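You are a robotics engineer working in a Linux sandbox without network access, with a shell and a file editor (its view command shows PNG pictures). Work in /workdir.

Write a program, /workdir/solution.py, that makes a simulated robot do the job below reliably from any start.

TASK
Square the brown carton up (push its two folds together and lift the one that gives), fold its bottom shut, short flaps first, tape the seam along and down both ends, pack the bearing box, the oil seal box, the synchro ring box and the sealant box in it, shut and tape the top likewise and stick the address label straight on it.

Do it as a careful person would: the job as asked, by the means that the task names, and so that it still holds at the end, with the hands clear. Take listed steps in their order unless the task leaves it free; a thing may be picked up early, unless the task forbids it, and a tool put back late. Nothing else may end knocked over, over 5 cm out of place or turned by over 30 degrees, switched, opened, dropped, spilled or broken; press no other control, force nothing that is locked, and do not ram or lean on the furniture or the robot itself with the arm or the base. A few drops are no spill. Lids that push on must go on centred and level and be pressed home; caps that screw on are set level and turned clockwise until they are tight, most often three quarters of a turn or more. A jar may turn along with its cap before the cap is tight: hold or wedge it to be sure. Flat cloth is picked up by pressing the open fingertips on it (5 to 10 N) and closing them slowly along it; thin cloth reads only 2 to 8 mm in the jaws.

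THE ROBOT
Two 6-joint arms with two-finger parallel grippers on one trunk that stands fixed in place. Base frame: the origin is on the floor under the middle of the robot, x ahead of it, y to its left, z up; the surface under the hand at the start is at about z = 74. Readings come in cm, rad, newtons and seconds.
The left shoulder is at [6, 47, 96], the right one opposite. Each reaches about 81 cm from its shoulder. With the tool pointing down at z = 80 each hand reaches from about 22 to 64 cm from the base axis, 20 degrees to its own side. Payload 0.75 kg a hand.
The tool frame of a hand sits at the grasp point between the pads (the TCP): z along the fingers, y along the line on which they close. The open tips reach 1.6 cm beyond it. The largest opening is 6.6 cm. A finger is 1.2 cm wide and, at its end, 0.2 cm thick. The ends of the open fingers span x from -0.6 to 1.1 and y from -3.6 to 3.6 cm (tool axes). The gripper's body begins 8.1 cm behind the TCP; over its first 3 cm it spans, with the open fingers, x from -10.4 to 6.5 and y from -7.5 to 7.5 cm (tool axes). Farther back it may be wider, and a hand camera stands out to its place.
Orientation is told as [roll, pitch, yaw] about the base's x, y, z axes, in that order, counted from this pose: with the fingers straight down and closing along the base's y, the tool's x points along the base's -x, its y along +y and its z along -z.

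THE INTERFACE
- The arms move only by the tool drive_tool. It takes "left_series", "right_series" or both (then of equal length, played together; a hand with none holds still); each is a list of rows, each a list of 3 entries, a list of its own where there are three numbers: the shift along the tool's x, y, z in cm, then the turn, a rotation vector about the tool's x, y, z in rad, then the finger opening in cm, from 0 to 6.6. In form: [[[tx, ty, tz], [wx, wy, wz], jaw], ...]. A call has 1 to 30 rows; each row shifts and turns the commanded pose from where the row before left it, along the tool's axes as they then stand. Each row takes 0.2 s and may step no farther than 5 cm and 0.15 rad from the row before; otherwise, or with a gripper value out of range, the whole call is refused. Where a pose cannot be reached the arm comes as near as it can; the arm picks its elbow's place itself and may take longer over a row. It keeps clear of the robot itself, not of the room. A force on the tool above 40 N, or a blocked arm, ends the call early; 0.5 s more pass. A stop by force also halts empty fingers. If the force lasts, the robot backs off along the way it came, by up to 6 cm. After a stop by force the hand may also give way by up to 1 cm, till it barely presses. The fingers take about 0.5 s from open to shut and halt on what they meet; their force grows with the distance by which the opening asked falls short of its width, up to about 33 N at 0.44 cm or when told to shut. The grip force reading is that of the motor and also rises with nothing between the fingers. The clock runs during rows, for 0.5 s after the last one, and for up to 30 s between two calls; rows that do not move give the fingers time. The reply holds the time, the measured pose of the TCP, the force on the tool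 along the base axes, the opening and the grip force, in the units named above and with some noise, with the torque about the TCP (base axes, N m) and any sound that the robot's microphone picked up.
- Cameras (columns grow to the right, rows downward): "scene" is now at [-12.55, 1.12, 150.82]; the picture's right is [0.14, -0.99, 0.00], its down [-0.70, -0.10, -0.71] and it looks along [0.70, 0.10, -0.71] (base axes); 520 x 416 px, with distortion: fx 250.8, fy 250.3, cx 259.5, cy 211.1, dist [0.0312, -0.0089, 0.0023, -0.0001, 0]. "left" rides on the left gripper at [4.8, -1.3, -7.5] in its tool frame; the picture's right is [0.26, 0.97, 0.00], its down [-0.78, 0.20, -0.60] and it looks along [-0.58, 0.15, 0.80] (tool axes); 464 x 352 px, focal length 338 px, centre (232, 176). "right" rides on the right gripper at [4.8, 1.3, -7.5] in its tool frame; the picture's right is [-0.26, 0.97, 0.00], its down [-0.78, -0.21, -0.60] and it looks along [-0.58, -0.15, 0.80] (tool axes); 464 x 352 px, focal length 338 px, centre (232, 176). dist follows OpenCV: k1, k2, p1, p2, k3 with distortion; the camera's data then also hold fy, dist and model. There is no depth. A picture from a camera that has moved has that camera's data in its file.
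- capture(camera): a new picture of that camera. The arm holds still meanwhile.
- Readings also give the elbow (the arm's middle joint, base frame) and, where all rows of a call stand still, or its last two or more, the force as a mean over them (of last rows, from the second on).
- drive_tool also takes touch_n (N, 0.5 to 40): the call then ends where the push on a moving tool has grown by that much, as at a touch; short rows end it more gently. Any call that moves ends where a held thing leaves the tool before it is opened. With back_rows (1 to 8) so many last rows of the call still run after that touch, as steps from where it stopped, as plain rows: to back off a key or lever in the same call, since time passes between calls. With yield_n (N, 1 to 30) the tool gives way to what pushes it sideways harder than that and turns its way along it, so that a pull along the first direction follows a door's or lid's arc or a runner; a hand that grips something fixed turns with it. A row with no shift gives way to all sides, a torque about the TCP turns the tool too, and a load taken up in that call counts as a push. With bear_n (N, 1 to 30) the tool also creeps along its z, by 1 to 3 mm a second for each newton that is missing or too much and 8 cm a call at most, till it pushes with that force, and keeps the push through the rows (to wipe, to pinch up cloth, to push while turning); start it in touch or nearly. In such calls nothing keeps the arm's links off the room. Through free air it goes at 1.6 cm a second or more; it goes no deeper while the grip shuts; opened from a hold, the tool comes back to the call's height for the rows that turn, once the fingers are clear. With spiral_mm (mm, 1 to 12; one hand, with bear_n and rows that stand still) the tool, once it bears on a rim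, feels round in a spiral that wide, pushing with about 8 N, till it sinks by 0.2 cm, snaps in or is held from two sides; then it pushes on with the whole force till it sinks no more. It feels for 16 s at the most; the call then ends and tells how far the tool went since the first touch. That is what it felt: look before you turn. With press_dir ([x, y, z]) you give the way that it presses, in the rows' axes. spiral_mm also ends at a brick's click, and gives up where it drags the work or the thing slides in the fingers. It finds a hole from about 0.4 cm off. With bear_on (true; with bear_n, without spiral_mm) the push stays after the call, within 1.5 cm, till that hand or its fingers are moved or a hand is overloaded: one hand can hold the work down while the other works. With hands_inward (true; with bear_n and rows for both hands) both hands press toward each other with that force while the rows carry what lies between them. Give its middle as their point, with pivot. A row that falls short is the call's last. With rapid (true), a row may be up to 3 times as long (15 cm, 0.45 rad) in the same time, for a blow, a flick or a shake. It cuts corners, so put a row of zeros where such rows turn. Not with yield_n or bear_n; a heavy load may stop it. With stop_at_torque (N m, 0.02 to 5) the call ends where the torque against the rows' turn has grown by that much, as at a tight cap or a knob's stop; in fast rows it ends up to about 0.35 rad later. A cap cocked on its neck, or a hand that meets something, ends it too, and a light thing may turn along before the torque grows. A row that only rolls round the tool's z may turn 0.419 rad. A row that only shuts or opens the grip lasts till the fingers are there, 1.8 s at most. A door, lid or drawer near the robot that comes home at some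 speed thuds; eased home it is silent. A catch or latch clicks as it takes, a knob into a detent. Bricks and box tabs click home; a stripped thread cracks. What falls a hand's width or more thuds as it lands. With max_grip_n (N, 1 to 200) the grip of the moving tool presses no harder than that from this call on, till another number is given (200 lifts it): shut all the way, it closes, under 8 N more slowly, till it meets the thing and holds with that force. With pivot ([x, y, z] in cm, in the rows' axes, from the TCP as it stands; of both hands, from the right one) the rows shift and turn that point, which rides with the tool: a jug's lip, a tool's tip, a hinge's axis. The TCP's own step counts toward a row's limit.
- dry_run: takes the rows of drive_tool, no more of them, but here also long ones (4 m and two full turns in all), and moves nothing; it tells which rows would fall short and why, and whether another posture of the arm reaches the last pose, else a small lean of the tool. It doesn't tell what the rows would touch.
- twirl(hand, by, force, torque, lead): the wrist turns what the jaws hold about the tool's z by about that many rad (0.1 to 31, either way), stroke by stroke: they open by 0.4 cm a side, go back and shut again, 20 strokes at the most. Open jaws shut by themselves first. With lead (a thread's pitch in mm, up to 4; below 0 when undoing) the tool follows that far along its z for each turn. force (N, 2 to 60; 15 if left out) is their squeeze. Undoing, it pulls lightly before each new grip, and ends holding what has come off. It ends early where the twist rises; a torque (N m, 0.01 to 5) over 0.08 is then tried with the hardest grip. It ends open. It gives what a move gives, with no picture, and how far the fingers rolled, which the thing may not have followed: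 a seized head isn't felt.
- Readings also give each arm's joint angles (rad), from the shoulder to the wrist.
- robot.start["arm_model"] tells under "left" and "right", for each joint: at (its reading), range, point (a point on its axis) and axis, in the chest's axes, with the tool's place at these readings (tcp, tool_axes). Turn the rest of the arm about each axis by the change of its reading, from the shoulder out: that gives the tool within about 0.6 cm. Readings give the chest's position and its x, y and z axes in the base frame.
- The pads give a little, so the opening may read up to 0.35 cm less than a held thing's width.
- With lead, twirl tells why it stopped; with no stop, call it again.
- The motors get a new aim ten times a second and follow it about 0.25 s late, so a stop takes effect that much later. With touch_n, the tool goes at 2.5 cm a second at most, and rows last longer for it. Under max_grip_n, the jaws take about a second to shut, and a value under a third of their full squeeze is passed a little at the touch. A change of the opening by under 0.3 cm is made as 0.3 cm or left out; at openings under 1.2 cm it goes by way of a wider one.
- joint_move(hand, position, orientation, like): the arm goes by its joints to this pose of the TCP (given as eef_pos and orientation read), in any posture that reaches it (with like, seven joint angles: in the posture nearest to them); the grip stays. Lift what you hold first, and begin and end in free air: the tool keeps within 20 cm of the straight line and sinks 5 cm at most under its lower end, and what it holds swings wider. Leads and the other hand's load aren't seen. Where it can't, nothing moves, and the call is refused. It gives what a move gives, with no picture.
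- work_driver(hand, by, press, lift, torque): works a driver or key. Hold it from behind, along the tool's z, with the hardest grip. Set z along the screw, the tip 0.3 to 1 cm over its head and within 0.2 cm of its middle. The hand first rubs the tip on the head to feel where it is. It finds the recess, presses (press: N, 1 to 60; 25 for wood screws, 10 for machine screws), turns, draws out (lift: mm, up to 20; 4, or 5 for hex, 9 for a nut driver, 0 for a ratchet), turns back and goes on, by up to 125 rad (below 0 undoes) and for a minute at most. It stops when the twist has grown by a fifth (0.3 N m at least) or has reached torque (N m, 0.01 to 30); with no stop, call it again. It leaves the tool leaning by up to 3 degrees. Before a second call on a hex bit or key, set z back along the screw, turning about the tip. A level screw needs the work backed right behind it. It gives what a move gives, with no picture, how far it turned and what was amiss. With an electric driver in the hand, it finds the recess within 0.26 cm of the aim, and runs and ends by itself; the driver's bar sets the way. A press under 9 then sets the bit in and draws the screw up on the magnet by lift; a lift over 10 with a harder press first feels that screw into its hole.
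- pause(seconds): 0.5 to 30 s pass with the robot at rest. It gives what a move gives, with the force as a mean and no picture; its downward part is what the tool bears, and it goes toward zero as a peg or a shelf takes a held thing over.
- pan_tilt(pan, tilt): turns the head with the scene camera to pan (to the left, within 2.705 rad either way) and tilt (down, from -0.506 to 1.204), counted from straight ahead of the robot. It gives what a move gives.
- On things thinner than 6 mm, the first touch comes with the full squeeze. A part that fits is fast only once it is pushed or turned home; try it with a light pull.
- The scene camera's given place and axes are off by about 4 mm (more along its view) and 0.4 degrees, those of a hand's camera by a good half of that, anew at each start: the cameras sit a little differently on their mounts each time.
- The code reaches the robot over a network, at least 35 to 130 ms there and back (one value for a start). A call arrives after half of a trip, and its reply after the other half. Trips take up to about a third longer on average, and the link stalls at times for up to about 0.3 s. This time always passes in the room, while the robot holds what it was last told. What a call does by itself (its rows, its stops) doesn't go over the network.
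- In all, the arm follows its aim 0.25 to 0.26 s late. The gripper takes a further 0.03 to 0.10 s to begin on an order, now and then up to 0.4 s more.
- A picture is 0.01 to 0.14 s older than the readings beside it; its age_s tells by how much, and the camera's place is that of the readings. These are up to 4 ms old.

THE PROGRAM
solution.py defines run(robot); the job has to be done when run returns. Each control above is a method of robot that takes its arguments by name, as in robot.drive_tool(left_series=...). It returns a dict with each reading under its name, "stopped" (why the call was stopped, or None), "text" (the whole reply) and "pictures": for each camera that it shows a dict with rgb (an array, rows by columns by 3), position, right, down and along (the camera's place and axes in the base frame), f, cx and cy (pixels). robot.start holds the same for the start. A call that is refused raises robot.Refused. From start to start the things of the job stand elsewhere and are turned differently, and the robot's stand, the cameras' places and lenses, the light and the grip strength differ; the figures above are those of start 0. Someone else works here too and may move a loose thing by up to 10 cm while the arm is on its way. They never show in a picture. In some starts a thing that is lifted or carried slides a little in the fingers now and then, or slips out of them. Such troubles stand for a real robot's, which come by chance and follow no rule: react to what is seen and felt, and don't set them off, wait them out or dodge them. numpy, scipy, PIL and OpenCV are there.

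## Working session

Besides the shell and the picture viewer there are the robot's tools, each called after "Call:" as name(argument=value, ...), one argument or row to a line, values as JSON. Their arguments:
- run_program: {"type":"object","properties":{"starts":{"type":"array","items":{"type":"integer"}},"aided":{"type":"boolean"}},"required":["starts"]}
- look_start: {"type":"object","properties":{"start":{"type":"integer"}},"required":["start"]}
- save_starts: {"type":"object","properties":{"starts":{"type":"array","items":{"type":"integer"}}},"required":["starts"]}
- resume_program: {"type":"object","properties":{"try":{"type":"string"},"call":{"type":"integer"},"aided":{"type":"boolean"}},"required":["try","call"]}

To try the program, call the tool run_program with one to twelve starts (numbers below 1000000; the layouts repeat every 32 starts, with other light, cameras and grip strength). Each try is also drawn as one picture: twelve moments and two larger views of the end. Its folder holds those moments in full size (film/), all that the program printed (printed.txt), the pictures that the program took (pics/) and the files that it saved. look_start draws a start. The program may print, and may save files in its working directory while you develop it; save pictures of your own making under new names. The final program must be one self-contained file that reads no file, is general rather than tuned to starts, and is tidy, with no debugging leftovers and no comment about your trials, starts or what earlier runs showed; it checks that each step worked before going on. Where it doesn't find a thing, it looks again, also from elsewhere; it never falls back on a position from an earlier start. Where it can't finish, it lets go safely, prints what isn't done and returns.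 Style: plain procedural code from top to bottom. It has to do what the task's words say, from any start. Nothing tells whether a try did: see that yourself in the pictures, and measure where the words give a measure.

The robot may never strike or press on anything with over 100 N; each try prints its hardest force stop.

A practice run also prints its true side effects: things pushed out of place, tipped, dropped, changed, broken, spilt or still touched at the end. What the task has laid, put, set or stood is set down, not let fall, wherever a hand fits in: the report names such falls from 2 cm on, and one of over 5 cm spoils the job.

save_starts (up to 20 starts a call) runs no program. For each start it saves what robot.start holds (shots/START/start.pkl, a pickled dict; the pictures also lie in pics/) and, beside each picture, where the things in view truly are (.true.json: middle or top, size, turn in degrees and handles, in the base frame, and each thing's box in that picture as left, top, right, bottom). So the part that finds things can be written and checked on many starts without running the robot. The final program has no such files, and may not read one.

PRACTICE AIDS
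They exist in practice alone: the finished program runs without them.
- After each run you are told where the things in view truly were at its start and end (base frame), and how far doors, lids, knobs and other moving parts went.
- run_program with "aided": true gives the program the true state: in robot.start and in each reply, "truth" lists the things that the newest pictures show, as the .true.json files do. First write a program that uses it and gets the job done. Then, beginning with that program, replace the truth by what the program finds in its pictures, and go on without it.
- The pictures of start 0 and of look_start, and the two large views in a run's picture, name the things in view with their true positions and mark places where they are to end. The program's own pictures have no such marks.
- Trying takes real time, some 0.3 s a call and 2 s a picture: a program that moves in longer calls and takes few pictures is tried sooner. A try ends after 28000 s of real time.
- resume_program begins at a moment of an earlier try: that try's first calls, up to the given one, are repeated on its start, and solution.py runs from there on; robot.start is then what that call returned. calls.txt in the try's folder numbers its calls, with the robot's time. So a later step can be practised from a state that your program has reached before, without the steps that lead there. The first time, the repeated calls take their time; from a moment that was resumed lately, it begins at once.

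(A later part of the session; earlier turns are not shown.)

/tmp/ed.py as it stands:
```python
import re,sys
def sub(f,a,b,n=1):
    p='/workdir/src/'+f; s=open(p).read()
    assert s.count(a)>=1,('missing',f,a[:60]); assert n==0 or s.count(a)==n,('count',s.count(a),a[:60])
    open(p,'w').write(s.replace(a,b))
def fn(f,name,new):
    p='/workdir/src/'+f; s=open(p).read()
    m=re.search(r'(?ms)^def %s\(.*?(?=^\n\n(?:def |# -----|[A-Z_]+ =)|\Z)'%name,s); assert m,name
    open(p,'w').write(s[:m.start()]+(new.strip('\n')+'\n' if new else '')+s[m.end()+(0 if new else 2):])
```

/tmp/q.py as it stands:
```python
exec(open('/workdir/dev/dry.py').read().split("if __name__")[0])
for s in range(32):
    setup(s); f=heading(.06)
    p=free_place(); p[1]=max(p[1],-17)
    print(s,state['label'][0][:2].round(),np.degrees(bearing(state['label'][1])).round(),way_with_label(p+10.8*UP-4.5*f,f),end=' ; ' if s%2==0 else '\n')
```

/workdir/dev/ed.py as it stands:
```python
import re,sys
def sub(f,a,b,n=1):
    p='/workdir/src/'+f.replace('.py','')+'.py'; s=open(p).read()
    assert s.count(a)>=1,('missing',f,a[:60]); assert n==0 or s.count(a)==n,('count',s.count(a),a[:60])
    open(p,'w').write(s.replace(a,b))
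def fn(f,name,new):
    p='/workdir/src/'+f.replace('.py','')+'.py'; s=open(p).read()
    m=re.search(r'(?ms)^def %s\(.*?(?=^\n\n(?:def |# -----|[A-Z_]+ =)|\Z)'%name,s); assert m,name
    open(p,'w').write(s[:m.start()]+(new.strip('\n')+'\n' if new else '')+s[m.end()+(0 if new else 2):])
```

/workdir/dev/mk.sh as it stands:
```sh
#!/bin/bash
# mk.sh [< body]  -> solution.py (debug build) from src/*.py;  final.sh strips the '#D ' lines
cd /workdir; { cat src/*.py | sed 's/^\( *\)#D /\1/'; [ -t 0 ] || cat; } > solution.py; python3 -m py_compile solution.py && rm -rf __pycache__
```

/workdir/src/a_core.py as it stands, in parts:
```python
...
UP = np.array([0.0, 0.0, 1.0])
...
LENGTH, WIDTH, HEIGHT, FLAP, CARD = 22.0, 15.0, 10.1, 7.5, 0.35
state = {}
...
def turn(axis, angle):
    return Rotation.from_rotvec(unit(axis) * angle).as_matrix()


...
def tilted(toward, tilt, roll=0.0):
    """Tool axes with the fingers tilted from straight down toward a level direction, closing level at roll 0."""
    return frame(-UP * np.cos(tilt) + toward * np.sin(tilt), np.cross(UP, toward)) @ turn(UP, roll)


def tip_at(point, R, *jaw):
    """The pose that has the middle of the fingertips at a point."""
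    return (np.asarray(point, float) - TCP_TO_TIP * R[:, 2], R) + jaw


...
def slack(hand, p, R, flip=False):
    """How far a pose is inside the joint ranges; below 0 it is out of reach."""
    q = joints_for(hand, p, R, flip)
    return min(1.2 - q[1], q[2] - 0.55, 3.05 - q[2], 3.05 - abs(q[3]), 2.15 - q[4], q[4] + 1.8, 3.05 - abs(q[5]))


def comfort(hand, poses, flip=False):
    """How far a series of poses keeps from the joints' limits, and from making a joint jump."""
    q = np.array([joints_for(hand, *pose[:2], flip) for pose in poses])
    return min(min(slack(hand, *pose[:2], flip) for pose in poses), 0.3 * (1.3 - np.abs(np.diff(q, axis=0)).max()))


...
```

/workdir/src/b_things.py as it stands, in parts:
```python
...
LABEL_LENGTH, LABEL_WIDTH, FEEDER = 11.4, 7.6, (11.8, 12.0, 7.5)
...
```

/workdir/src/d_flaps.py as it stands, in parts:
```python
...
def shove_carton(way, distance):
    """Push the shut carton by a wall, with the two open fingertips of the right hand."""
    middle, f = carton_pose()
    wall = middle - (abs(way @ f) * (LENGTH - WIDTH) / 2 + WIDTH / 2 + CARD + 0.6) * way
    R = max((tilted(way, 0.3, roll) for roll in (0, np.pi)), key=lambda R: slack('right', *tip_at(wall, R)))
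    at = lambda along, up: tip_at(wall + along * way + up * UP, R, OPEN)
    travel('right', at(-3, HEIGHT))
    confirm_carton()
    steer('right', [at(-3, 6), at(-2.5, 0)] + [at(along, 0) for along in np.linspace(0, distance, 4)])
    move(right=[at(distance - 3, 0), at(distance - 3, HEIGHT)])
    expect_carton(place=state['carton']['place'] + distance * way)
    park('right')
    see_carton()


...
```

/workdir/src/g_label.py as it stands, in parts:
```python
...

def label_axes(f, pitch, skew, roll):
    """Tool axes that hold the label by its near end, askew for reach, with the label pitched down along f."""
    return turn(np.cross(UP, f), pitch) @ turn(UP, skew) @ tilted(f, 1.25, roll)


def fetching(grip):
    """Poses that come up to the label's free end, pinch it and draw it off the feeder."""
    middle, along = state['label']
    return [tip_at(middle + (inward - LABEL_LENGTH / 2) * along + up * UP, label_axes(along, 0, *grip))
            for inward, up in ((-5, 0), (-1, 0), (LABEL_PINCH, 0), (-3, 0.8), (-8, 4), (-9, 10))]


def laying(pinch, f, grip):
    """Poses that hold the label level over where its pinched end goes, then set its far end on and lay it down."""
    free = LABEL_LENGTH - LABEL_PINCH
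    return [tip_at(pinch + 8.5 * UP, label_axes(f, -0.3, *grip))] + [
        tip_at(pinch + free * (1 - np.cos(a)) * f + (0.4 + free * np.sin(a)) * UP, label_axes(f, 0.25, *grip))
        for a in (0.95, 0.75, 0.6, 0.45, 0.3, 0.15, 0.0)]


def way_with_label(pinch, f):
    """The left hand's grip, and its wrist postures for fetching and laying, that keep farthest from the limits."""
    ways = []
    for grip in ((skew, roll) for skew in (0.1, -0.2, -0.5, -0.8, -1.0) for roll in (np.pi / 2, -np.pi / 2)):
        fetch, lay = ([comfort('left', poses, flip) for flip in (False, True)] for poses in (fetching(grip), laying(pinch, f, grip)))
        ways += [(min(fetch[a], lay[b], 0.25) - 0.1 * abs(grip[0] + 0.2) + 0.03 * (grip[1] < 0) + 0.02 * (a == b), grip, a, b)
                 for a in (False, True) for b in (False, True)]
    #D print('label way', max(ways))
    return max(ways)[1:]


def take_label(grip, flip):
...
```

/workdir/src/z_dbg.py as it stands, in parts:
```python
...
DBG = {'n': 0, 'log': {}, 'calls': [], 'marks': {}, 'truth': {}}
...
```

```bash
cd /workdir; cat > /tmp/edit.py <<'E'
exec(open('/workdir/dev/ed.py').read())
sub('d_flaps', """    R = max((tilted(way, 0.3, roll) for roll in (0, np.pi)), key=lambda R: slack('right', *tip_at(wall, R)))
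""", """    R = max((tilted(way, tilt, roll) for tilt in (0.3, 0.2, 0.12, 0.05) for roll in (0, np.pi)),
            key=lambda R: min(slack('right', *tip_at(wall - 3 * way + HEIGHT * UP, R)), 0.1))
""")
sub('g_label', '''def label_axes(f, pitch, skew, roll):
    """Tool axes that hold the label by its near end, askew for reach, with the label pitched down along f."""
    return turn(np.cross(UP, f), pitch) @ turn(UP, skew) @ tilted(f, 1.25, roll)
''', '''def holding_label(point, f, pitch, skew, aside, roll):
    """The pose that holds the label by a point of its near end, askew and aside for reach, pitched down along f."""
    n = np.cross(UP, f)
    return tip_at(point + aside * n, turn(n, pitch) @ turn(UP, skew) @ tilted(f, 1.25, roll))
''')
sub('g_label', "tip_at(middle + (inward - LABEL_LENGTH / 2) * along + up * UP, label_axes(along, 0, *grip))", "holding_label(middle + (inward - LABEL_LENGTH / 2) * along + up * UP, along, 0, *grip)")
sub('g_label', "[tip_at(pinch + 8.5 * UP, label_axes(f, -0.3, *grip))]", "[holding_label(pinch + 8.5 * UP, f, -0.3, *grip)]")
sub('g_label', "tip_at(pinch + free * (1 - np.cos(a)) * f + (0.4 + free * np.sin(a)) * UP, label_axes(f, 0.25, *grip))", "holding_label(pinch + free * (1 - np.cos(a)) * f + (0.4 + free * np.sin(a)) * UP, f, 0.25, *grip)")
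fn('g_label', 'way_with_label', '''def way_with_label(pinch, f):
    """The left hand's grip, and its wrist postures for fetching and laying, that keep farthest from the limits."""
    ways = []
    for skew, aside in ((-0.2, 0), (0.1, 0), (-0.5, 0), (-0.8, 0), (-0.8, 1.5), (-0.85, 2.8)):
        for grip in ((skew, aside, -np.pi / 2), (skew, aside, np.pi / 2)):
            fetch, lay = ([comfort('left', poses, flip) for flip in (False, True)] for poses in (fetching(grip), laying(pinch, f, grip)))
            awkward = 0.1 * abs(skew + 0.2) + 0.015 * aside + 0.03 * (grip[2] > 0)
            ways += [(min(fetch[a], lay[b], 0.25) - awkward + 0.02 * (a == b), grip, a, b) for a in (False, True) for b in (False, True)]
    #D print('label way', max(ways))
    return max(ways)[1:]
''')
E
python3 /tmp/edit.py; (python3 dev/dry.py 6 9 24 & python3 dev/dry.py 23 26 28; wait) 2>&1 | cut -c1-420; python3 /tmp/q.py | sed 's/np.float64//g; s/1.5707963267948966/90/g' | cut -c1-170 | grep -E "^(6|8|22|24|26|28|18) "
```

```text
6 | [ 39. -17.]
23 | [ 39. -17.]
26 | [ 39.  -17.5]
9 | [ 39.2 -15.5]
28 | label:l q2@g47 -0.06 | [ 39.  -17.5]
24 | fold:r far@d196 -0.02 | [ 41.2 -11. ]
6 [ 63. -11.] -2.0 ((-0.85, 2.8, -90), True, True) ; 7 [59.  9.] -4.0 ((-0.2, 0, -90), True, True)
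8 [70. 18.] -1.0 ((-0.2, 0, -90), True, True) ; 9 [63. -7.] 0.0 ((-0.8, 0, -90), True, True)
18 [63.  5.] -19.0 ((-0.5, 0, -90), True, True) ; 19 [59.  8.] 3.0 ((-0.2, 0, -90), True, True)
22 [63. 12.] 2.0 ((-0.2, 0, -90), True, True) ; 23 [ 65. -10.] 4.0 ((-0.85, 2.8, -90), True, True)
24 [59.  8.] 28.0 ((-0.5, 0, -90), True, True) ; 25 [63. 13.] -7.0 ((-0.2, 0, -90), True, True)
26 [60. -7.] 7.0 ((-0.8, 0, -90), True, True) ; 27 [62. 13.] -6.0 ((-0.2, 0, -90), True, True)
28 [ 65. -12.] 6.0 ((-0.85, 2.8, -90), True, True) ; 29 [65.  9.] 6.0 ((-0.2, 0, -90), True, True)
```

```bash
cd /workdir; cat >> src/z_dbg.py <<'E'
LENIENT = False
_check_tape = check_tape
def check_tape():
    try: _check_tape()
    except Again as e:
        key = ('tapefail', state['carton']['lower']); DBG[key] = DBG.get(key, 0) + 1
        if not LENIENT or 'open' in str(e) or ('seam' in str(e) and DBG[key] < 2): raise
        print('IGNORED', e)
E
dev/mk.sh <<E
LENIENT=True
E
```

```text
(no output)
```

Call:
run_program(
  starts=[0,1,2,4,5,7,8,9,18,23],
  aided=true,
)

```text
start 0: the program ran to its end; ended at 974 s after 783 calls; force stops 2, the hardest at 43 N; side effects: none; picture: runs/092_start0/film.png
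truly, at the start (base frame, cm): bearing box middle [50.3, 20.5, 76.0], turned 23.0 degrees; brown carton inside top [40.3, -7.1, 81.8], turned -66.0 degrees; oil seal box middle [41.1, 17.6, 75.9], turned 14.0 degrees; synchro ring box middle [45.7, 33.7, 76.4], turned 16.0 degrees; sealant box middle [36.8, 30.1, 76.3], turned 111.0 degrees; address label middle [64.8, 17.3, 81.5], turned -101.0 degrees; order board middle [43.0, 26.9, 74.4], turned 19.0 degrees; brown carton left bottom flap middle [35.2, -5.6, 74.8], turned to 0.0 degrees (shut 90.0, open 0.0); brown carton front bottom flap middle [36.3, -8.9, 74.2], turned to 0.0 degrees (shut 90.0, open 0.0); brown carton left wall middle [42.9, -2.0, 74.8], turned to 2.0 degrees (shut 90.0, open 0.0); brown carton back bottom flap middle [42.5, -22.6, 75.1], turned to 0.0 degrees (shut 90.0, open 0.0); label feeder middle [67.3, 16.8, 77.7], turned -101.0 degrees; brown carton left top flap middle [50.6, 1.5, 74.8], turned to 0.0 degrees (shut 90.0, open 0.0); brown carton front top flap middle [52.5, -1.6, 74.2], turned to 0.0 degrees (shut 90.0, open 0.0); brown carton back wall middle [50.6, -18.9, 75.1], turned to 178.0 degrees (shut 90.0, open 0.0); brown carton back top flap middle [58.6, -15.2, 75.1], turned to 0.0 degrees (shut 90.0, open 0.0)
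truly, at the end (base frame, cm): sealant box middle [35.8, -31.0, 78.2], turned 166.0 degrees; brown carton back top flap middle [39.6, -35.4, 86.6], turned to 52.5 degrees (shut 90.0, open 0.0); brown carton back wall middle [39.2, -38.4, 79.2], turned to 89.2 degrees (shut 90.0, open 0.0); red tape gun middle [39.2, -52.7, 76.7], turned 125.0 degrees; brown carton front top flap middle [41.0, -25.7, 87.2], turned to 40.4 degrees (shut 90.0, open 0.0); brown carton right top flap middle [47.6, -31.7, 84.1], turned to 86.9 degrees (shut 90.0, open 0.0); brown carton right wall middle [51.3, -32.2, 79.2], turned to 90.8 degrees (shut 90.0, open 0.0)
truly, parts that move: brown carton left bottom flap turns from 90 (shut) to 0 (open) degrees: 0 at the start, 0 to 113.2 on the way, 89.7 at the end; brown carton front bottom flap turns from 90 (shut) to 0 (open) degrees: 0 at the start, -7.1 to 90.3 on the way, 90 at the end; brown carton left wall turns from 90 (shut) to 0 (open) degrees: 2 at the start, 2 to 135.1 on the way, 90.8 at the end; brown carton back bottom flap turns from 90 (shut) to 0 (open) degrees: 0 at the start, -8.7 to 90.4 on the way, 90 at the end; brown carton left top flap turns from 90 (shut) to 0 (open) degrees: 0 at the start, 0 to 119.7 on the way, 87.8 at the end; brown carton front top flap turns from 90 (shut) to 0 (open) degrees: 0 at the start, -32.5 to 90.3 on the way, 40.4 at the end; brown carton back wall turns from 90 (shut) to 0 (open) degrees: 178 at the start, 45 to 178 on the way, 89.2 at the end; brown carton back top flap turns from 90 (shut) to 0 (open) degrees: 0 at the start, -54.5 to 90.4 on the way, 52.5 at the end
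Stopped, as the carton is nowhere to be seen. Not done: shutting and taping its top, putting the label on, pressing the label down.

start 1: the program ran to its end; ended at 1089 s after 826 calls; force stops 3, the hardest at 42 N; side effects: none; picture: runs/092_start1/film.png
truly, at the start (base frame, cm): bearing box middle [42.1, 18.5, 76.0], turned -5.0 degrees; brown carton inside top [37.8, -8.2, 81.8], turned -75.0 degrees; oil seal box middle [32.6, 20.3, 75.9], turned -14.0 degrees; synchro ring box middle [44.2, 32.3, 76.4], turned -12.0 degrees; sealant box middle [34.7, 33.3, 76.3], turned 83.0 degrees; address label middle [58.0, 22.0, 81.5], turned -86.0 degrees; brown carton left bottom flap middle [33.0, -5.9, 74.8], turned to 0.0 degrees (shut 90.0, open 0.0); brown carton front bottom flap middle [33.6, -9.3, 74.2], turned to 0.0 degrees (shut 90.0, open 0.0); brown carton left wall middle [41.2, -3.6, 74.8], turned to 2.0 degrees (shut 90.0, open 0.0); brown carton left top flap middle [49.4, -1.4, 74.8], turned to 0.0 degrees (shut 90.0, open 0.0); brown carton front top flap middle [50.7, -4.7, 74.2], turned to 0.0 degrees (shut 90.0, open 0.0); order board middle [38.7, 27.6, 74.4], turned -9.0 degrees; brown carton back bottom flap middle [37.5, -23.8, 75.1], turned to 0.0 degrees (shut 90.0, open 0.0); brown carton back wall middle [46.1, -21.5, 75.1], turned to 178.0 degrees (shut 90.0, open 0.0); label feeder middle [60.6, 22.1, 77.7], turned -86.0 degrees; brown carton back top flap middle [54.7, -19.1, 75.1], turned to 0.0 degrees (shut 90.0, open 0.0)
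truly, at the end (base frame, cm): sealant box middle [47.7, -10.0, 78.2], turned 29.0 degrees; carton leaflet middle [77.1, -11.7, 87.3], turned -91.0 degrees; red tape gun middle [46.3, -41.6, 76.9], turned -2.0 degrees
truly, parts that move: brown carton left bottom flap turns from 90 (shut) to 0 (open) degrees: 0 at the start, -0.3 to 109.3 on the way, 89.7 at the end; brown carton front bottom flap turns from 90 (shut) to 0 (open) degrees: 0 at the start, -5.9 to 90.1 on the way, 90 at the end; brown carton left wall turns from 90 (shut) to 0 (open) degrees: 2 at the start, 2 to 135.1 on the way, 89.7 at the end; brown carton left top flap turns from 90 (shut) to 0 (open) degrees: 0 at the start, 0 to 115.5 on the way, 89.8 at the end; brown carton front top flap turns from 90 (shut) to 0 (open) degrees: 0 at the start, -54.6 to 90.3 on the way, 90.1 at the end; brown carton back bottom flap turns from 90 (shut) to 0 (open) degrees: 0 at the start, -6.8 to 90.3 on the way, 90 at the end; brown carton back wall turns from 90 (shut) to 0 (open) degrees: 178 at the start, 45 to 178 on the way, 90.3 at the end; brown carton back top flap turns from 90 (shut) to 0 (open) degrees: 0 at the start, -51.1 to 90.3 on the way, 89.9 at the end
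Stopped, as the label is not in the hand. Not done: putting the label on, pressing the label down.

start 2: the program ran to its end; ended at 256 s after 182 calls; force stops 3, the hardest at 47 N; side effects: sp gun was pushed out of place; picture: runs/092_start2/film.png
truly, at the start (base frame, cm): brown carton middle [46.1, -10.4, 74.2], turned -92.0 degrees; bearing box middle [40.0, 29.5, 76.0], turned 173.0 degrees; brown carton inside top [41.6, -10.2, 81.8], turned -92.0 degrees; oil seal box middle [49.3, 27.3, 75.9], turned 164.0 degrees; synchro ring box middle [37.2, 15.7, 76.4], turned 166.0 degrees; sealant box middle [46.7, 14.4, 76.3], turned -99.0 degrees; address label middle [66.8, 13.3, 81.5], turned -111.0 degrees; brown carton left bottom flap middle [37.7, -6.6, 74.8], turned to 0.0 degrees (shut 90.0, open 0.0); brown carton front bottom flap middle [37.2, -10.0, 74.2], turned to 0.0 degrees (shut 90.0, open 0.0); order board middle [43.0, 20.2, 74.4], turned 169.0 degrees; brown carton left wall middle [46.2, -6.9, 74.8], turned to 2.0 degrees (shut 90.0, open 0.0); brown carton back bottom flap middle [36.6, -25.0, 75.1], turned to 0.0 degrees (shut 90.0, open 0.0); brown carton back wall middle [45.5, -25.4, 75.1], turned to 178.0 degrees (shut 90.0, open 0.0); brown carton left top flap middle [54.7, -7.2, 74.8], turned to 0.0 degrees (shut 90.0, open 0.0); brown carton front top flap middle [54.9, -10.7, 74.2], turned to 0.0 degrees (shut 90.0, open 0.0); brown carton back top flap middle [54.4, -25.7, 75.1], turned to 0.0 degrees (shut 90.0, open 0.0)
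truly, at the end (base frame, cm): brown carton middle [42.9, -39.4, 86.6], turned 161.0 degrees; bearing box middle [39.9, 29.6, 76.0], turned 173.0 degrees; oil seal box middle [49.3, 27.4, 75.9], turned 164.0 degrees; synchro ring box middle [37.2, 15.8, 76.4], turned 166.0 degrees; sealant box middle [46.7, 14.5, 76.3], turned -99.0 degrees; address label middle [66.8, 13.3, 81.5], turned -111.0 degrees; brown carton back bottom flap middle [38.7, -51.1, 94.1], turned to 51.3 degrees (shut 90.0, open 0.0); brown carton front bottom flap middle [43.0, -39.1, 95.5], turned to -5.2 degrees (shut 90.0, open 0.0); brown carton back wall middle [37.8, -53.9, 86.6], turned to 90.4 degrees (shut 90.0, open 0.0); brown carton left bottom flap middle [47.3, -49.1, 91.5], turned to 86.8 degrees (shut 90.0, open 0.0); brown carton left wall middle [50.9, -50.4, 86.6], turned to 89.6 degrees (shut 90.0, open 0.0); brown carton front top flap middle [43.1, -39.1, 77.8], turned to -5.8 degrees (shut 90.0, open 0.0); brown carton left top flap middle [50.8, -50.4, 78.1], turned to 1.3 degrees (shut 90.0, open 0.0); order board middle [43.0, 20.3, 74.4], turned 169.0 degrees; red tape gun middle [55.3, -56.0, 76.9], turned 31.0 degrees; label feeder middle [69.2, 12.3, 77.7], turned -111.0 degrees
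truly, parts that move: brown carton left bottom flap turns from 90 (shut) to 0 (open) degrees: 0 at the start, -0.5 to 122.2 on the way, 86.8 at the end; brown carton front bottom flap turns from 90 (shut) to 0 (open) degrees: 0 at the start, -19 to 85 on the way, -5.2 at the end; brown carton left wall turns from 90 (shut) to 0 (open) degrees: 2 at the start, 2 to 135 on the way, 89.6 at the end; brown carton back bottom flap turns from 90 (shut) to 0 (open) degrees: 0 at the start, -10.4 to 90.4 on the way, 51.3 at the end; brown carton back wall turns from 90 (shut) to 0 (open) degrees: 178 at the start, 45 to 178 on the way, 90.4 at the end; brown carton left top flap turns from 90 (shut) to 0 (open) degrees: 0 at the start, 0 to 1.3 on the way, 1.3 at the end; brown carton front top flap turns from 90 (shut) to 0 (open) degrees: 0 at the start, -8.2 to 6.2 on the way, -5.8 at the end; brown carton back top flap turns from 90 (shut) to 0 (open) degrees: 0 at the start, -0.7 to 13.6 on the way, 5.7 at the end
Stopped, as the tape gun is nowhere to be seen. Not done: shutting and taping its bottom, turning it over, opening its top, packing the bearing box, packing the oil seal box, packing the synchro ring

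start 4: the program ran to its end; ended at 1193 s after 929 calls; force stops 4, the hardest at 40 N; side effects: none; picture: runs/092_start4/film.png
truly, at the start (base frame, cm): brown carton middle [41.4, -11.0, 74.2], turned -65.0 degrees; bearing box middle [51.9, 18.4, 76.0], turned 25.0 degrees; brown carton inside top [37.4, -12.9, 81.8], turned -65.0 degrees; oil seal box middle [42.9, 15.3, 75.9], turned 16.0 degrees; synchro ring box middle [47.0, 31.5, 76.4], turned 18.0 degrees; sealant box middle [38.2, 27.6, 76.3], turned 113.0 degrees; address label middle [64.0, 8.7, 81.5], turned -92.0 degrees; brown carton left bottom flap middle [32.3, -11.5, 74.8], turned to 0.0 degrees (shut 90.0, open 0.0); brown carton front bottom flap middle [33.4, -14.8, 74.2], turned to 0.0 degrees (shut 90.0, open 0.0); brown carton left wall middle [39.9, -7.9, 74.8], turned to 2.0 degrees (shut 90.0, open 0.0); order board middle [44.4, 24.7, 74.4], turned 21.0 degrees; brown carton back bottom flap middle [39.8, -28.4, 75.1], turned to 0.0 degrees (shut 90.0, open 0.0); brown carton left top flap middle [47.6, -4.2, 74.8], turned to 0.0 degrees (shut 90.0, open 0.0); brown carton back wall middle [47.8, -24.6, 75.1], turned to 178.0 degrees (shut 90.0, open 0.0); brown carton front top flap middle [49.5, -7.3, 74.2], turned to 0.0 degrees (shut 90.0, open 0.0); brown carton back top flap middle [55.9, -20.8, 75.1], turned to 0.0 degrees (shut 90.0, open 0.0)
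truly, at the end (base frame, cm): sealant box middle [38.9, -11.2, 78.1], turned 10.0 degrees; red tape gun middle [42.6, -46.1, 76.9], turned -3.0 degrees; order board middle [44.4, 24.7, 74.4], turned 21.0 degrees
truly, parts that move: brown carton left bottom flap turns from 90 (shut) to 0 (open) degrees: 0 at the start, 0 to 105 on the way, 89.7 at the end; brown carton front bottom flap turns from 90 (shut) to 0 (open) degrees: 0 at the start, -5.7 to 90.3 on the way, 90 at the end; brown carton left wall turns from 90 (shut) to 0 (open) degrees: 2 at the start, 2 to 135.1 on the way, 89.6 at the end; brown carton back bottom flap turns from 90 (shut) to 0 (open) degrees: 0 at the start, -5.3 to 90.4 on the way, 90 at the end; brown carton left top flap turns from 90 (shut) to 0 (open) degrees: 0 at the start, -0.3 to 118.6 on the way, 89.9 at the end; brown carton back wall turns from 90 (shut) to 0 (open) degrees: 178 at the start, 45 to 178 on the way, 90.4 at the end; brown carton front top flap turns from 90 (shut) to 0 (open) degrees: 0 at the start, -20.1 to 90.3 on the way, 90.2 at the end; brown carton back top flap turns from 90 (shut) to 0 (open) degrees: 0 at the start, -56.8 to 90.4 on the way, 90.1 at the end
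The job is done.

start 5: the program ran to its end; ended at 607 s after 463 calls; force stops 9, the hardest at 46 N; side effects: sp carton left is still touched; oil seal box was let fall 3 cm into its place; picture: runs/092_start5/film.png
truly, at the start (base frame, cm): brown carton middle [39.8, -12.4, 74.2], turned -105.0 degrees; bearing box middle [43.5, 31.0, 76.0], turned 156.0 degrees; brown carton inside top [35.5, -11.2, 81.8], turned -105.0 degrees; oil seal box middle [51.8, 26.1, 75.9], turned 147.0 degrees; synchro ring box middle [36.9, 18.6, 76.4], turned 149.0 degrees; sealant box middle [45.5, 14.5, 76.3], turned -116.0 degrees; address label middle [64.3, 7.8, 81.5], turned -85.0 degrees; order board middle [43.7, 21.2, 74.4], turned 152.0 degrees; brown carton left bottom flap middle [32.5, -6.8, 74.8], turned to 0.0 degrees (shut 90.0, open 0.0); brown carton front bottom flap middle [31.2, -10.1, 74.2], turned to 0.0 degrees (shut 90.0, open 0.0); brown carton left wall middle [40.7, -9.0, 74.8], turned to 2.0 degrees (shut 90.0, open 0.0); brown carton back bottom flap middle [27.4, -24.6, 75.1], turned to 0.0 degrees (shut 90.0, open 0.0); brown carton back wall middle [36.0, -26.9, 75.1], turned to 178.0 degrees (shut 90.0, open 0.0); brown carton left top flap middle [48.9, -11.2, 74.8], turned to 0.0 degrees (shut 90.0, open 0.0); brown carton front top flap middle [48.4, -14.7, 74.2], turned to 0.0 degrees (shut 90.0, open 0.0); brown carton back top flap middle [44.5, -29.2, 75.1], turned to 0.0 degrees (shut 90.0, open 0.0)
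truly, at the end (base frame, cm): oil seal box middle [31.6, -4.2, 75.0], turned -45.0 degrees; synchro ring box middle [36.7, 18.6, 76.4], turned 148.0 degrees; sealant box middle [45.3, 14.4, 76.3], turned -117.0 degrees; address label middle [64.3, 7.8, 81.5], turned -85.0 degrees; order board middle [43.5, 21.1, 74.4], turned 151.0 degrees; label feeder middle [66.9, 8.0, 77.7], turned -85.0 degrees
truly, parts that move: brown carton left bottom flap turns from 90 (shut) to 0 (open) degrees: 0 at the start, -0.1 to 98.3 on the way, 89.7 at the end; brown carton front bottom flap turns from 90 (shut) to 0 (open) degrees: 0 at the start, -6.6 to 90.3 on the way, 90.1 at the end; brown carton left wall turns from 90 (shut) to 0 (open) degrees: 2 at the start, 2 to 135.1 on the way, 89.2 at the end; brown carton back bottom flap turns from 90 (shut) to 0 (open) degrees: 0 at the start, -5.3 to 90.3 on the way, 89.4 at the end; brown carton back wall turns from 90 (shut) to 0 (open) degrees: 178 at the start, 45 to 178 on the way, 90.8 at the end; brown carton left top flap turns from 90 (shut) to 0 (open) degrees: 0 at the start, -0.1 to 1.4 on the way, 1.2 at the end; brown carton front top flap turns from 90 (shut) to 0 (open) degrees: 0 at the start, -11.2 to 9.8 on the way, -5.9 at the end; brown carton back top flap turns from 90 (shut) to 0 (open) degrees: 0 at the start, -14.3 to 13.8 on the way, -6 at the end
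Stopped, as the carton is nowhere to be seen. Not done: packing the oil seal box, packing the synchro ring box, packing the sealant box, shutting and taping its top, putting the label on, pressing the

start 7: the program ran to its end; ended at 897 s after 673 calls; force stops 7, the hardest at 46 N; side effects: sp carton left top is still touched; sp carton back top is still touched; sp carton front top is still touched; picture: runs/092_start7/film.png
truly, at the start (base frame, cm): brown carton middle [33.3, -5.6, 74.2], turned -91.0 degrees; bearing box middle [35.9, 32.1, 76.0], turned 179.0 degrees; brown carton inside top [28.8, -5.5, 81.8], turned -91.0 degrees; oil seal box middle [45.4, 30.9, 75.9], turned 170.0 degrees; synchro ring box middle [34.6, 18.2, 76.4], turned 172.0 degrees; sealant box middle [44.2, 17.8, 76.3], turned -93.0 degrees; address label middle [58.7, 9.4, 81.5], turned -94.0 degrees; brown carton left wall middle [33.3, -2.1, 74.8], turned to 2.0 degrees (shut 90.0, open 0.0); brown carton left top flap middle [41.8, -2.2, 74.8], turned to 0.0 degrees (shut 90.0, open 0.0); brown carton front top flap middle [42.1, -5.7, 74.2], turned to 0.0 degrees (shut 90.0, open 0.0); brown carton left bottom flap middle [24.8, -2.0, 74.8], turned to 0.0 degrees (shut 90.0, open 0.0); brown carton front bottom flap middle [24.4, -5.5, 74.2], turned to 0.0 degrees (shut 90.0, open 0.0); brown carton back wall middle [33.1, -20.6, 75.1], turned to 178.0 degrees (shut 90.0, open 0.0); brown carton back top flap middle [41.9, -20.7, 75.1], turned to 0.0 degrees (shut 90.0, open 0.0); brown carton back bottom flap middle [24.2, -20.5, 75.1], turned to 0.0 degrees (shut 90.0, open 0.0); order board middle [39.9, 23.2, 74.4], turned 175.0 degrees
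truly, at the end (base frame, cm): sealant box middle [36.6, -2.8, 78.6], turned -157.0 degrees; red tape gun middle [40.5, -45.5, 76.9], turned 26.0 degrees; carton leaflet middle [70.9, -23.1, 87.3], turned -89.0 degrees; order board middle [39.9, 23.2, 74.4], turned 175.0 degrees
truly, parts that move: brown carton left wall turns from 90 (shut) to 0 (open) degrees: 2 at the start, 2 to 135 on the way, 88.7 at the end; brown carton left top flap turns from 90 (shut) to 0 (open) degrees: 0 at the start, -0.9 to 122 on the way, 107.7 at the end; brown carton front top flap turns from 90 (shut) to 0 (open) degrees: 0 at the start, -47.6 to 82.1 on the way, 70.3 at the end; brown carton left bottom flap turns from 90 (shut) to 0 (open) degrees: 0 at the start, 0 to 97.1 on the way, 89.7 at the end; brown carton front bottom flap turns from 90 (shut) to 0 (open) degrees: 0 at the start, -12.7 to 90 on the way, 90 at the end; brown carton back wall turns from 90 (shut) to 0 (open) degrees: 178 at the start, 45 to 178 on the way, 91.3 at the end; brown carton back top flap turns from 90 (shut) to 0 (open) degrees: 0 at the start, -118 to 16.6 on the way, -98.3 at the end; brown carton back bottom flap turns from 90 (shut) to 0 (open) degrees: 0 at the start, -5.5 to 90.3 on the way, 89.9 at the end

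start 8: the program ran to its end; ended at 969 s after 774 calls; force stops 8, the hardest at 47 N; side effects: none; picture: runs/092_start8/film.png
truly, at the start (base frame, cm): bearing box middle [42.8, 17.0, 76.0], turned -85.0 degrees; brown carton inside top [39.2, -4.4, 81.8], turned -99.0 degrees; oil seal box middle [42.8, 26.6, 75.9], turned -94.0 degrees; synchro ring box middle [56.8, 17.4, 76.4], turned -92.0 degrees; sealant box middle [56.0, 26.9, 76.3], turned 3.0 degrees; address label middle [69.5, 18.5, 81.5], turned -91.0 degrees; brown carton left bottom flap middle [35.7, -0.3, 74.8], turned to 0.0 degrees (shut 90.0, open 0.0); brown carton front bottom flap middle [34.8, -3.7, 74.2], turned to 0.0 degrees (shut 90.0, open 0.0); brown carton left wall middle [44.1, -1.6, 74.8], turned to 2.0 degrees (shut 90.0, open 0.0); brown carton back bottom flap middle [32.6, -18.5, 75.1], turned to 0.0 degrees (shut 90.0, open 0.0); brown carton back wall middle [41.3, -19.9, 75.1], turned to 178.0 degrees (shut 90.0, open 0.0); brown carton left top flap middle [52.5, -2.9, 74.8], turned to 0.0 degrees (shut 90.0, open 0.0); brown carton front top flap middle [52.4, -6.4, 74.2], turned to 0.0 degrees (shut 90.0, open 0.0); order board middle [51.2, 22.0, 74.4], turned -89.0 degrees; brown carton back top flap middle [50.1, -21.2, 75.1], turned to 0.0 degrees (shut 90.0, open 0.0); label feeder middle [72.1, 18.4, 77.7], turned -91.0 degrees
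truly, at the end (base frame, cm): sealant box middle [37.9, -30.0, 76.6], turned -150.0 degrees; brown carton right top flap middle [51.1, -28.3, 87.3], turned to 28.4 degrees (shut 90.0, open 0.0); brown carton right wall middle [52.6, -27.4, 79.3], turned to 87.5 degrees (shut 90.0, open 0.0); red tape gun middle [49.7, -35.9, 87.1], turned 146.0 degrees; brown carton back top flap middle [48.2, -41.1, 87.7], turned to -28.5 degrees (shut 90.0, open 0.0); order board middle [51.2, 22.0, 74.4], turned -89.0 degrees
truly, parts that move: brown carton left bottom flap turns from 90 (shut) to 0 (open) degrees: 0 at the start, -0.2 to 105.7 on the way, 89.7 at the end; brown carton front bottom flap turns from 90 (shut) to 0 (open) degrees: 0 at the start, -12.6 to 90.3 on the way, 90 at the end; brown carton left wall turns from 90 (shut) to 0 (open) degrees: 2 at the start, 2 to 135 on the way, 87.5 at the end; brown carton back bottom flap turns from 90 (shut) to 0 (open) degrees: 0 at the start, -7.2 to 90.3 on the way, 89.9 at the end; brown carton back wall turns from 90 (shut) to 0 (open) degrees: 178 at the start, 45 to 178 on the way, 92.5 at the end; brown carton left top flap turns from 90 (shut) to 0 (open) degrees: 0 at the start, -65 to 0.5 on the way, -35.3 at the end; brown carton front top flap turns from 90 (shut) to 0 (open) degrees: 0 at the start, -130.9 to 8.9 on the way, -77.2 at the end; brown carton back top flap turns from 90 (shut) to 0 (open) degrees: 0 at the start, -56.8 to 6.8 on the way, -28.5 at the end
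Stopped, as the tape gun is nowhere to be seen. Not done: shutting and taping its top, putting the label on, pressing the label down.

start 9: the program ran to its end; ended at 663 s after 504 calls; force stops 11, the hardest at 42 N; side effects: oil seal box was let fall 4 cm into its place; picture: runs/092_start9/film.png
truly, at the start (base frame, cm): brown carton middle [42.5, -27.5, 74.2], turned -90.0 degrees; bearing box middle [33.2, 12.7, 76.0], turned -178.0 degrees; brown carton inside top [38.0, -27.5, 81.8], turned -90.0 degrees; oil seal box middle [42.8, 12.0, 75.9], turned 173.0 degrees; synchro ring box middle [32.6, -1.3, 76.4], turned 175.0 degrees; sealant box middle [42.2, -1.2, 76.3], turned -90.0 degrees; address label middle [63.4, -7.0, 81.5], turned -90.0 degrees; brown carton left bottom flap middle [34.0, -24.0, 74.8], turned to 0.0 degrees (shut 90.0, open 0.0); brown carton front bottom flap middle [33.6, -27.5, 74.2], turned to 0.0 degrees (shut 90.0, open 0.0); brown carton left wall middle [42.5, -24.0, 74.8], turned to 2.0 degrees (shut 90.0, open 0.0); brown carton back bottom flap middle [33.6, -42.5, 75.1], turned to 0.0 degrees (shut 90.0, open 0.0); brown carton back wall middle [42.5, -42.5, 75.1], turned to 178.0 degrees (shut 90.0, open 0.0); brown carton left top flap middle [51.0, -24.0, 74.8], turned to 0.0 degrees (shut 90.0, open 0.0); order board middle [37.6, 4.0, 74.4], turned 178.0 degrees; brown carton front top flap middle [51.4, -27.5, 74.2], turned to 0.0 degrees (shut 90.0, open 0.0); brown carton back top flap middle [51.4, -42.5, 75.1], turned to 0.0 degrees (shut 90.0, open 0.0)
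truly, at the end (base frame, cm): oil seal box middle [32.5, -11.2, 75.0], turned 45.0 degrees; synchro ring box middle [32.9, 1.5, 76.4], turned 175.0 degrees; sealant box middle [41.9, 3.2, 76.3], turned -96.0 degrees; order board middle [37.9, 6.8, 74.4], turned 178.0 degrees
truly, parts that move: brown carton left bottom flap turns from 90 (shut) to 0 (open) degrees: 0 at the start, -0.6 to 99.2 on the way, 89.7 at the end; brown carton front bottom flap turns from 90 (shut) to 0 (open) degrees: 0 at the start, -15.7 to 90 on the way, 89.8 at the end; brown carton left wall turns from 90 (shut) to 0 (open) degrees: 2 at the start, 2 to 135.1 on the way, 87.5 at the end; brown carton back bottom flap turns from 90 (shut) to 0 (open) degrees: 0 at the start, -3.8 to 90.4 on the way, 89.6 at the end; brown carton back wall turns from 90 (shut) to 0 (open) degrees: 178 at the start, 45 to 178 on the way, 92.5 at the end; brown carton left top flap turns from 90 (shut) to 0 (open) degrees: 0 at the start, 0 to 1.8 on the way, 0.7 at the end; brown carton front top flap turns from 90 (shut) to 0 (open) degrees: 0 at the start, -31.7 to 10.2 on the way, -14 at the end; brown carton back top flap turns from 90 (shut) to 0 (open) degrees: 0 at the start, -63.3 to 17.2 on the way, -3.8 at the end
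Stopped, as the carton is nowhere to be seen. Not done: packing the oil seal box, packing the synchro ring box, packing the sealant box, shutting and taping its top, putting the label on, pressing the

start 18: the program ran to its end; ended at 449 s after 325 calls; force stops 2, the hardest at 46 N; side effects: none; picture: runs/092_start18/film.png
truly, at the start (base frame, cm): brown carton middle [39.8, -19.4, 74.2], turned -94.0 degrees; bearing box middle [39.7, 21.9, 76.0], turned 163.0 degrees; brown carton inside top [35.4, -19.1, 81.8], turned -94.0 degrees; oil seal box middle [48.6, 18.1, 75.9], turned 154.0 degrees; synchro ring box middle [34.6, 8.8, 76.4], turned 156.0 degrees; sealant box middle [43.7, 5.8, 76.3], turned -109.0 degrees; address label middle [63.4, 5.2, 81.5], turned -109.0 degrees; order board middle [41.1, 12.2, 74.4], turned 159.0 degrees; brown carton back wall middle [38.8, -34.4, 75.1], turned to 178.0 degrees (shut 90.0, open 0.0); brown carton back top flap middle [47.6, -35.0, 75.1], turned to 0.0 degrees (shut 90.0, open 0.0); brown carton left wall middle [40.1, -15.9, 74.8], turned to 2.0 degrees (shut 90.0, open 0.0); brown carton back bottom flap middle [29.9, -33.8, 75.1], turned to 0.0 degrees (shut 90.0, open 0.0); brown carton front top flap middle [48.7, -20.1, 74.2], turned to 0.0 degrees (shut 90.0, open 0.0); brown carton front bottom flap middle [31.0, -18.8, 74.2], turned to 0.0 degrees (shut 90.0, open 0.0); brown carton left top flap middle [48.6, -16.5, 74.8], turned to 0.0 degrees (shut 90.0, open 0.0); brown carton left bottom flap middle [31.6, -15.3, 74.8], turned to 0.0 degrees (shut 90.0, open 0.0)
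truly, at the end (base frame, cm): brown carton middle [38.9, -8.4, 86.6], turned -164.0 degrees; bearing box middle [39.7, 21.9, 76.0], turned 163.0 degrees; oil seal box middle [48.6, 18.1, 75.9], turned 154.0 degrees; synchro ring box middle [34.6, 8.8, 76.4], turned 156.0 degrees; sealant box middle [43.7, 5.8, 76.3], turned -109.0 degrees; address label middle [63.4, 5.2, 81.5], turned -109.0 degrees; brown carton left wall middle [52.1, -12.5, 86.6], turned to 92.3 degrees (shut 90.0, open 0.0); brown carton front top flap middle [38.9, -8.3, 77.8], turned to -0.4 degrees (shut 90.0, open 0.0); brown carton left top flap middle [52.1, -12.5, 78.2], turned to 0.2 degrees (shut 90.0, open 0.0); order board middle [41.1, 12.2, 74.4], turned 159.0 degrees; carton leaflet middle [75.2, -30.9, 87.3], turned -94.0 degrees; label feeder middle [65.8, 4.4, 77.7], turned -109.0 degrees
truly, parts that move: brown carton back wall turns from 90 (shut) to 0 (open) degrees: 178 at the start, 45 to 178 on the way, 87.7 at the end; brown carton back top flap turns from 90 (shut) to 0 (open) degrees: 0 at the start, -6 to 12 on the way, 1.5 at the end; brown carton left wall turns from 90 (shut) to 0 (open) degrees: 2 at the start, 2 to 135.1 on the way, 92.3 at the end; brown carton back bottom flap turns from 90 (shut) to 0 (open) degrees: 0 at the start, -6.8 to 90.4 on the way, 78.3 at the end; brown carton front top flap turns from 90 (shut) to 0 (open) degrees: 0 at the start, -10.8 to 16.2 on the way, -0.4 at the end; brown carton front bottom flap turns from 90 (shut) to 0 (open) degrees: 0 at the start, -8 to 90.3 on the way, 78.4 at the end; brown carton left top flap turns from 90 (shut) to 0 (open) degrees: 0 at the start, 0 to 0.3 on the way, 0.2 at the end; brown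 carton left bottom flap turns from 90 (shut) to 0 (open) degrees: 0 at the start, 0 to 98 on the way, 89.7 at the end
Stopped, as the long flaps do not stay shut. Not done: shutting and taping its bottom, turning it over, opening its top, packing the bearing box, packing the oil seal box, packing the synchro ring box

start 23: the program ran to its end; ended at 889 s after 688 calls; force stops 5, the hardest at 48 N; side effects: sp board was pushed out of place; sp rings was dropped, not set down; synchro ring box was let fall 12 cm into its place; picture: runs/092_start23/film.png
truly, at the start (base frame, cm): bearing box middle [47.6, 11.2, 76.0], turned 118.0 degrees; brown carton inside top [35.9, -28.2, 81.8], turned -104.0 degrees; oil seal box middle [51.3, 2.3, 75.9], turned 109.0 degrees; synchro ring box middle [34.8, 5.5, 76.4], turned 111.0 degrees; sealant box middle [39.2, -3.0, 76.3], turned -154.0 degrees; address label middle [64.8, -10.2, 81.5], turned -86.0 degrees; order board middle [41.8, 3.4, 74.4], turned 114.0 degrees; brown carton left wall middle [41.1, -25.9, 74.8], turned to 2.0 degrees (shut 90.0, open 0.0); brown carton left bottom flap middle [32.9, -23.9, 74.8], turned to 0.0 degrees (shut 90.0, open 0.0); brown carton front bottom flap middle [31.7, -27.2, 74.2], turned to 0.0 degrees (shut 90.0, open 0.0); brown carton left top flap middle [49.4, -27.9, 74.8], turned to 0.0 degrees (shut 90.0, open 0.0); brown carton front top flap middle [48.9, -31.4, 74.2], turned to 0.0 degrees (shut 90.0, open 0.0); brown carton back wall middle [36.7, -43.9, 75.1], turned to 178.0 degrees (shut 90.0, open 0.0); brown carton back bottom flap middle [28.1, -41.8, 75.1], turned to 0.0 degrees (shut 90.0, open 0.0); brown carton back top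 flap middle [45.4, -46.0, 75.1], turned to 0.0 degrees (shut 90.0, open 0.0); label feeder middle [67.4, -10.0, 77.7], turned -86.0 degrees
truly, at the end (base frame, cm): brown carton middle [38.4, -23.1, 79.2], turned 3.0 degrees; synchro ring box middle [24.1, -11.8, 76.8], turned 174.0 degrees; brown carton front top flap middle [38.3, -21.7, 87.9], turned to -20.9 degrees (shut 90.0, open 0.0); brown carton left wall middle [27.7, -31.5, 79.3], turned to 90.0 degrees (shut 90.0, open 0.0); brown carton front bottom flap middle [38.6, -26.9, 74.2], turned to 89.6 degrees (shut 90.0, open 0.0); order board middle [45.5, 13.1, 74.4], turned 116.0 degrees
truly, parts that move: brown carton left wall turns from 90 (shut) to 0 (open) degrees: 2 at the start, 2 to 135.1 on the way, 90 at the end; brown carton left bottom flap turns from 90 (shut) to 0 (open) degrees: 0 at the start, -1.1 to 107.8 on the way, 89.7 at the end; brown carton front bottom flap turns from 90 (shut) to 0 (open) degrees: 0 at the start, -12.5 to 89.7 on the way, 89.6 at the end; brown carton left top flap turns from 90 (shut) to 0 (open) degrees: 0 at the start, -0.1 to 0 on the way, 0 at the end; brown carton front top flap turns from 90 (shut) to 0 (open) degrees: 0 at the start, -48.8 to 14.7 on the way, -20.9 at the end; brown carton back wall turns from 90 (shut) to 0 (open) degrees: 178 at the start, 45 to 178 on the way, 90 at the end; brown carton back bottom flap turns from 90 (shut) to 0 (open) degrees: 0 at the start, -9.6 to 90.4 on the way, 89.6 at the end; brown carton back top flap turns from 90 (shut) to 0 (open) degrees: 0 at the start, -58.2 to 14.9 on the way, -1.2 at the end
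Stopped, as the synchro ring box is not in the hand. Not done: packing the synchro ring box, packing the sealant box, shutting and taping its top, putting the label on, pressing the label down.
```

```bash
cd /workdir; ls; wc -l src/*.py; cat dev/o.sh; ls runs | tail -12
```

```text
dev
old
pics
runs
shots
solution.py
src
start0
   420 src/a_core.py
   363 src/b_see.py
   184 src/b_things.py
   225 src/c_open.py
   292 src/d_flaps.py
   238 src/e_tape.py
   146 src/f_pack.py
   122 src/g_label.py
    65 src/h_job.py
   117 src/z_dbg.py
  2172 total
#!/bin/bash
# o.sh run start...: compact out.txt; env F=first line regex, X=exclude, G=include, W=width, N=max lines
for s in "${@:2}"; do echo "== $s"; sed -n "/${F:-MARK}/,\$p" /workdir/runs/$(printf %03d $1)_start$s/out.txt | sed -E 's/ +/ /g; s/\[ /[/g; s/ \]/]/g; s/drive_tool stopped in //; s/the force on the tool passed its limit at//; s/\(the readings.*//; s/Not done:.*//; s/ up -?0\/-?(90|0)//; s/share //; s/\. / /g; s/\.\]/]/g' | grep -Ev "${X:-zzzz}" | grep -E "${G:-.}" | cut -c1-${W:-150} | head -${N:-200}; done
091_start5
091_start7
092_start0
092_start1
092_start18
092_start2
092_start23
092_start4
092_start5
092_start7
092_start8
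092_start9
```

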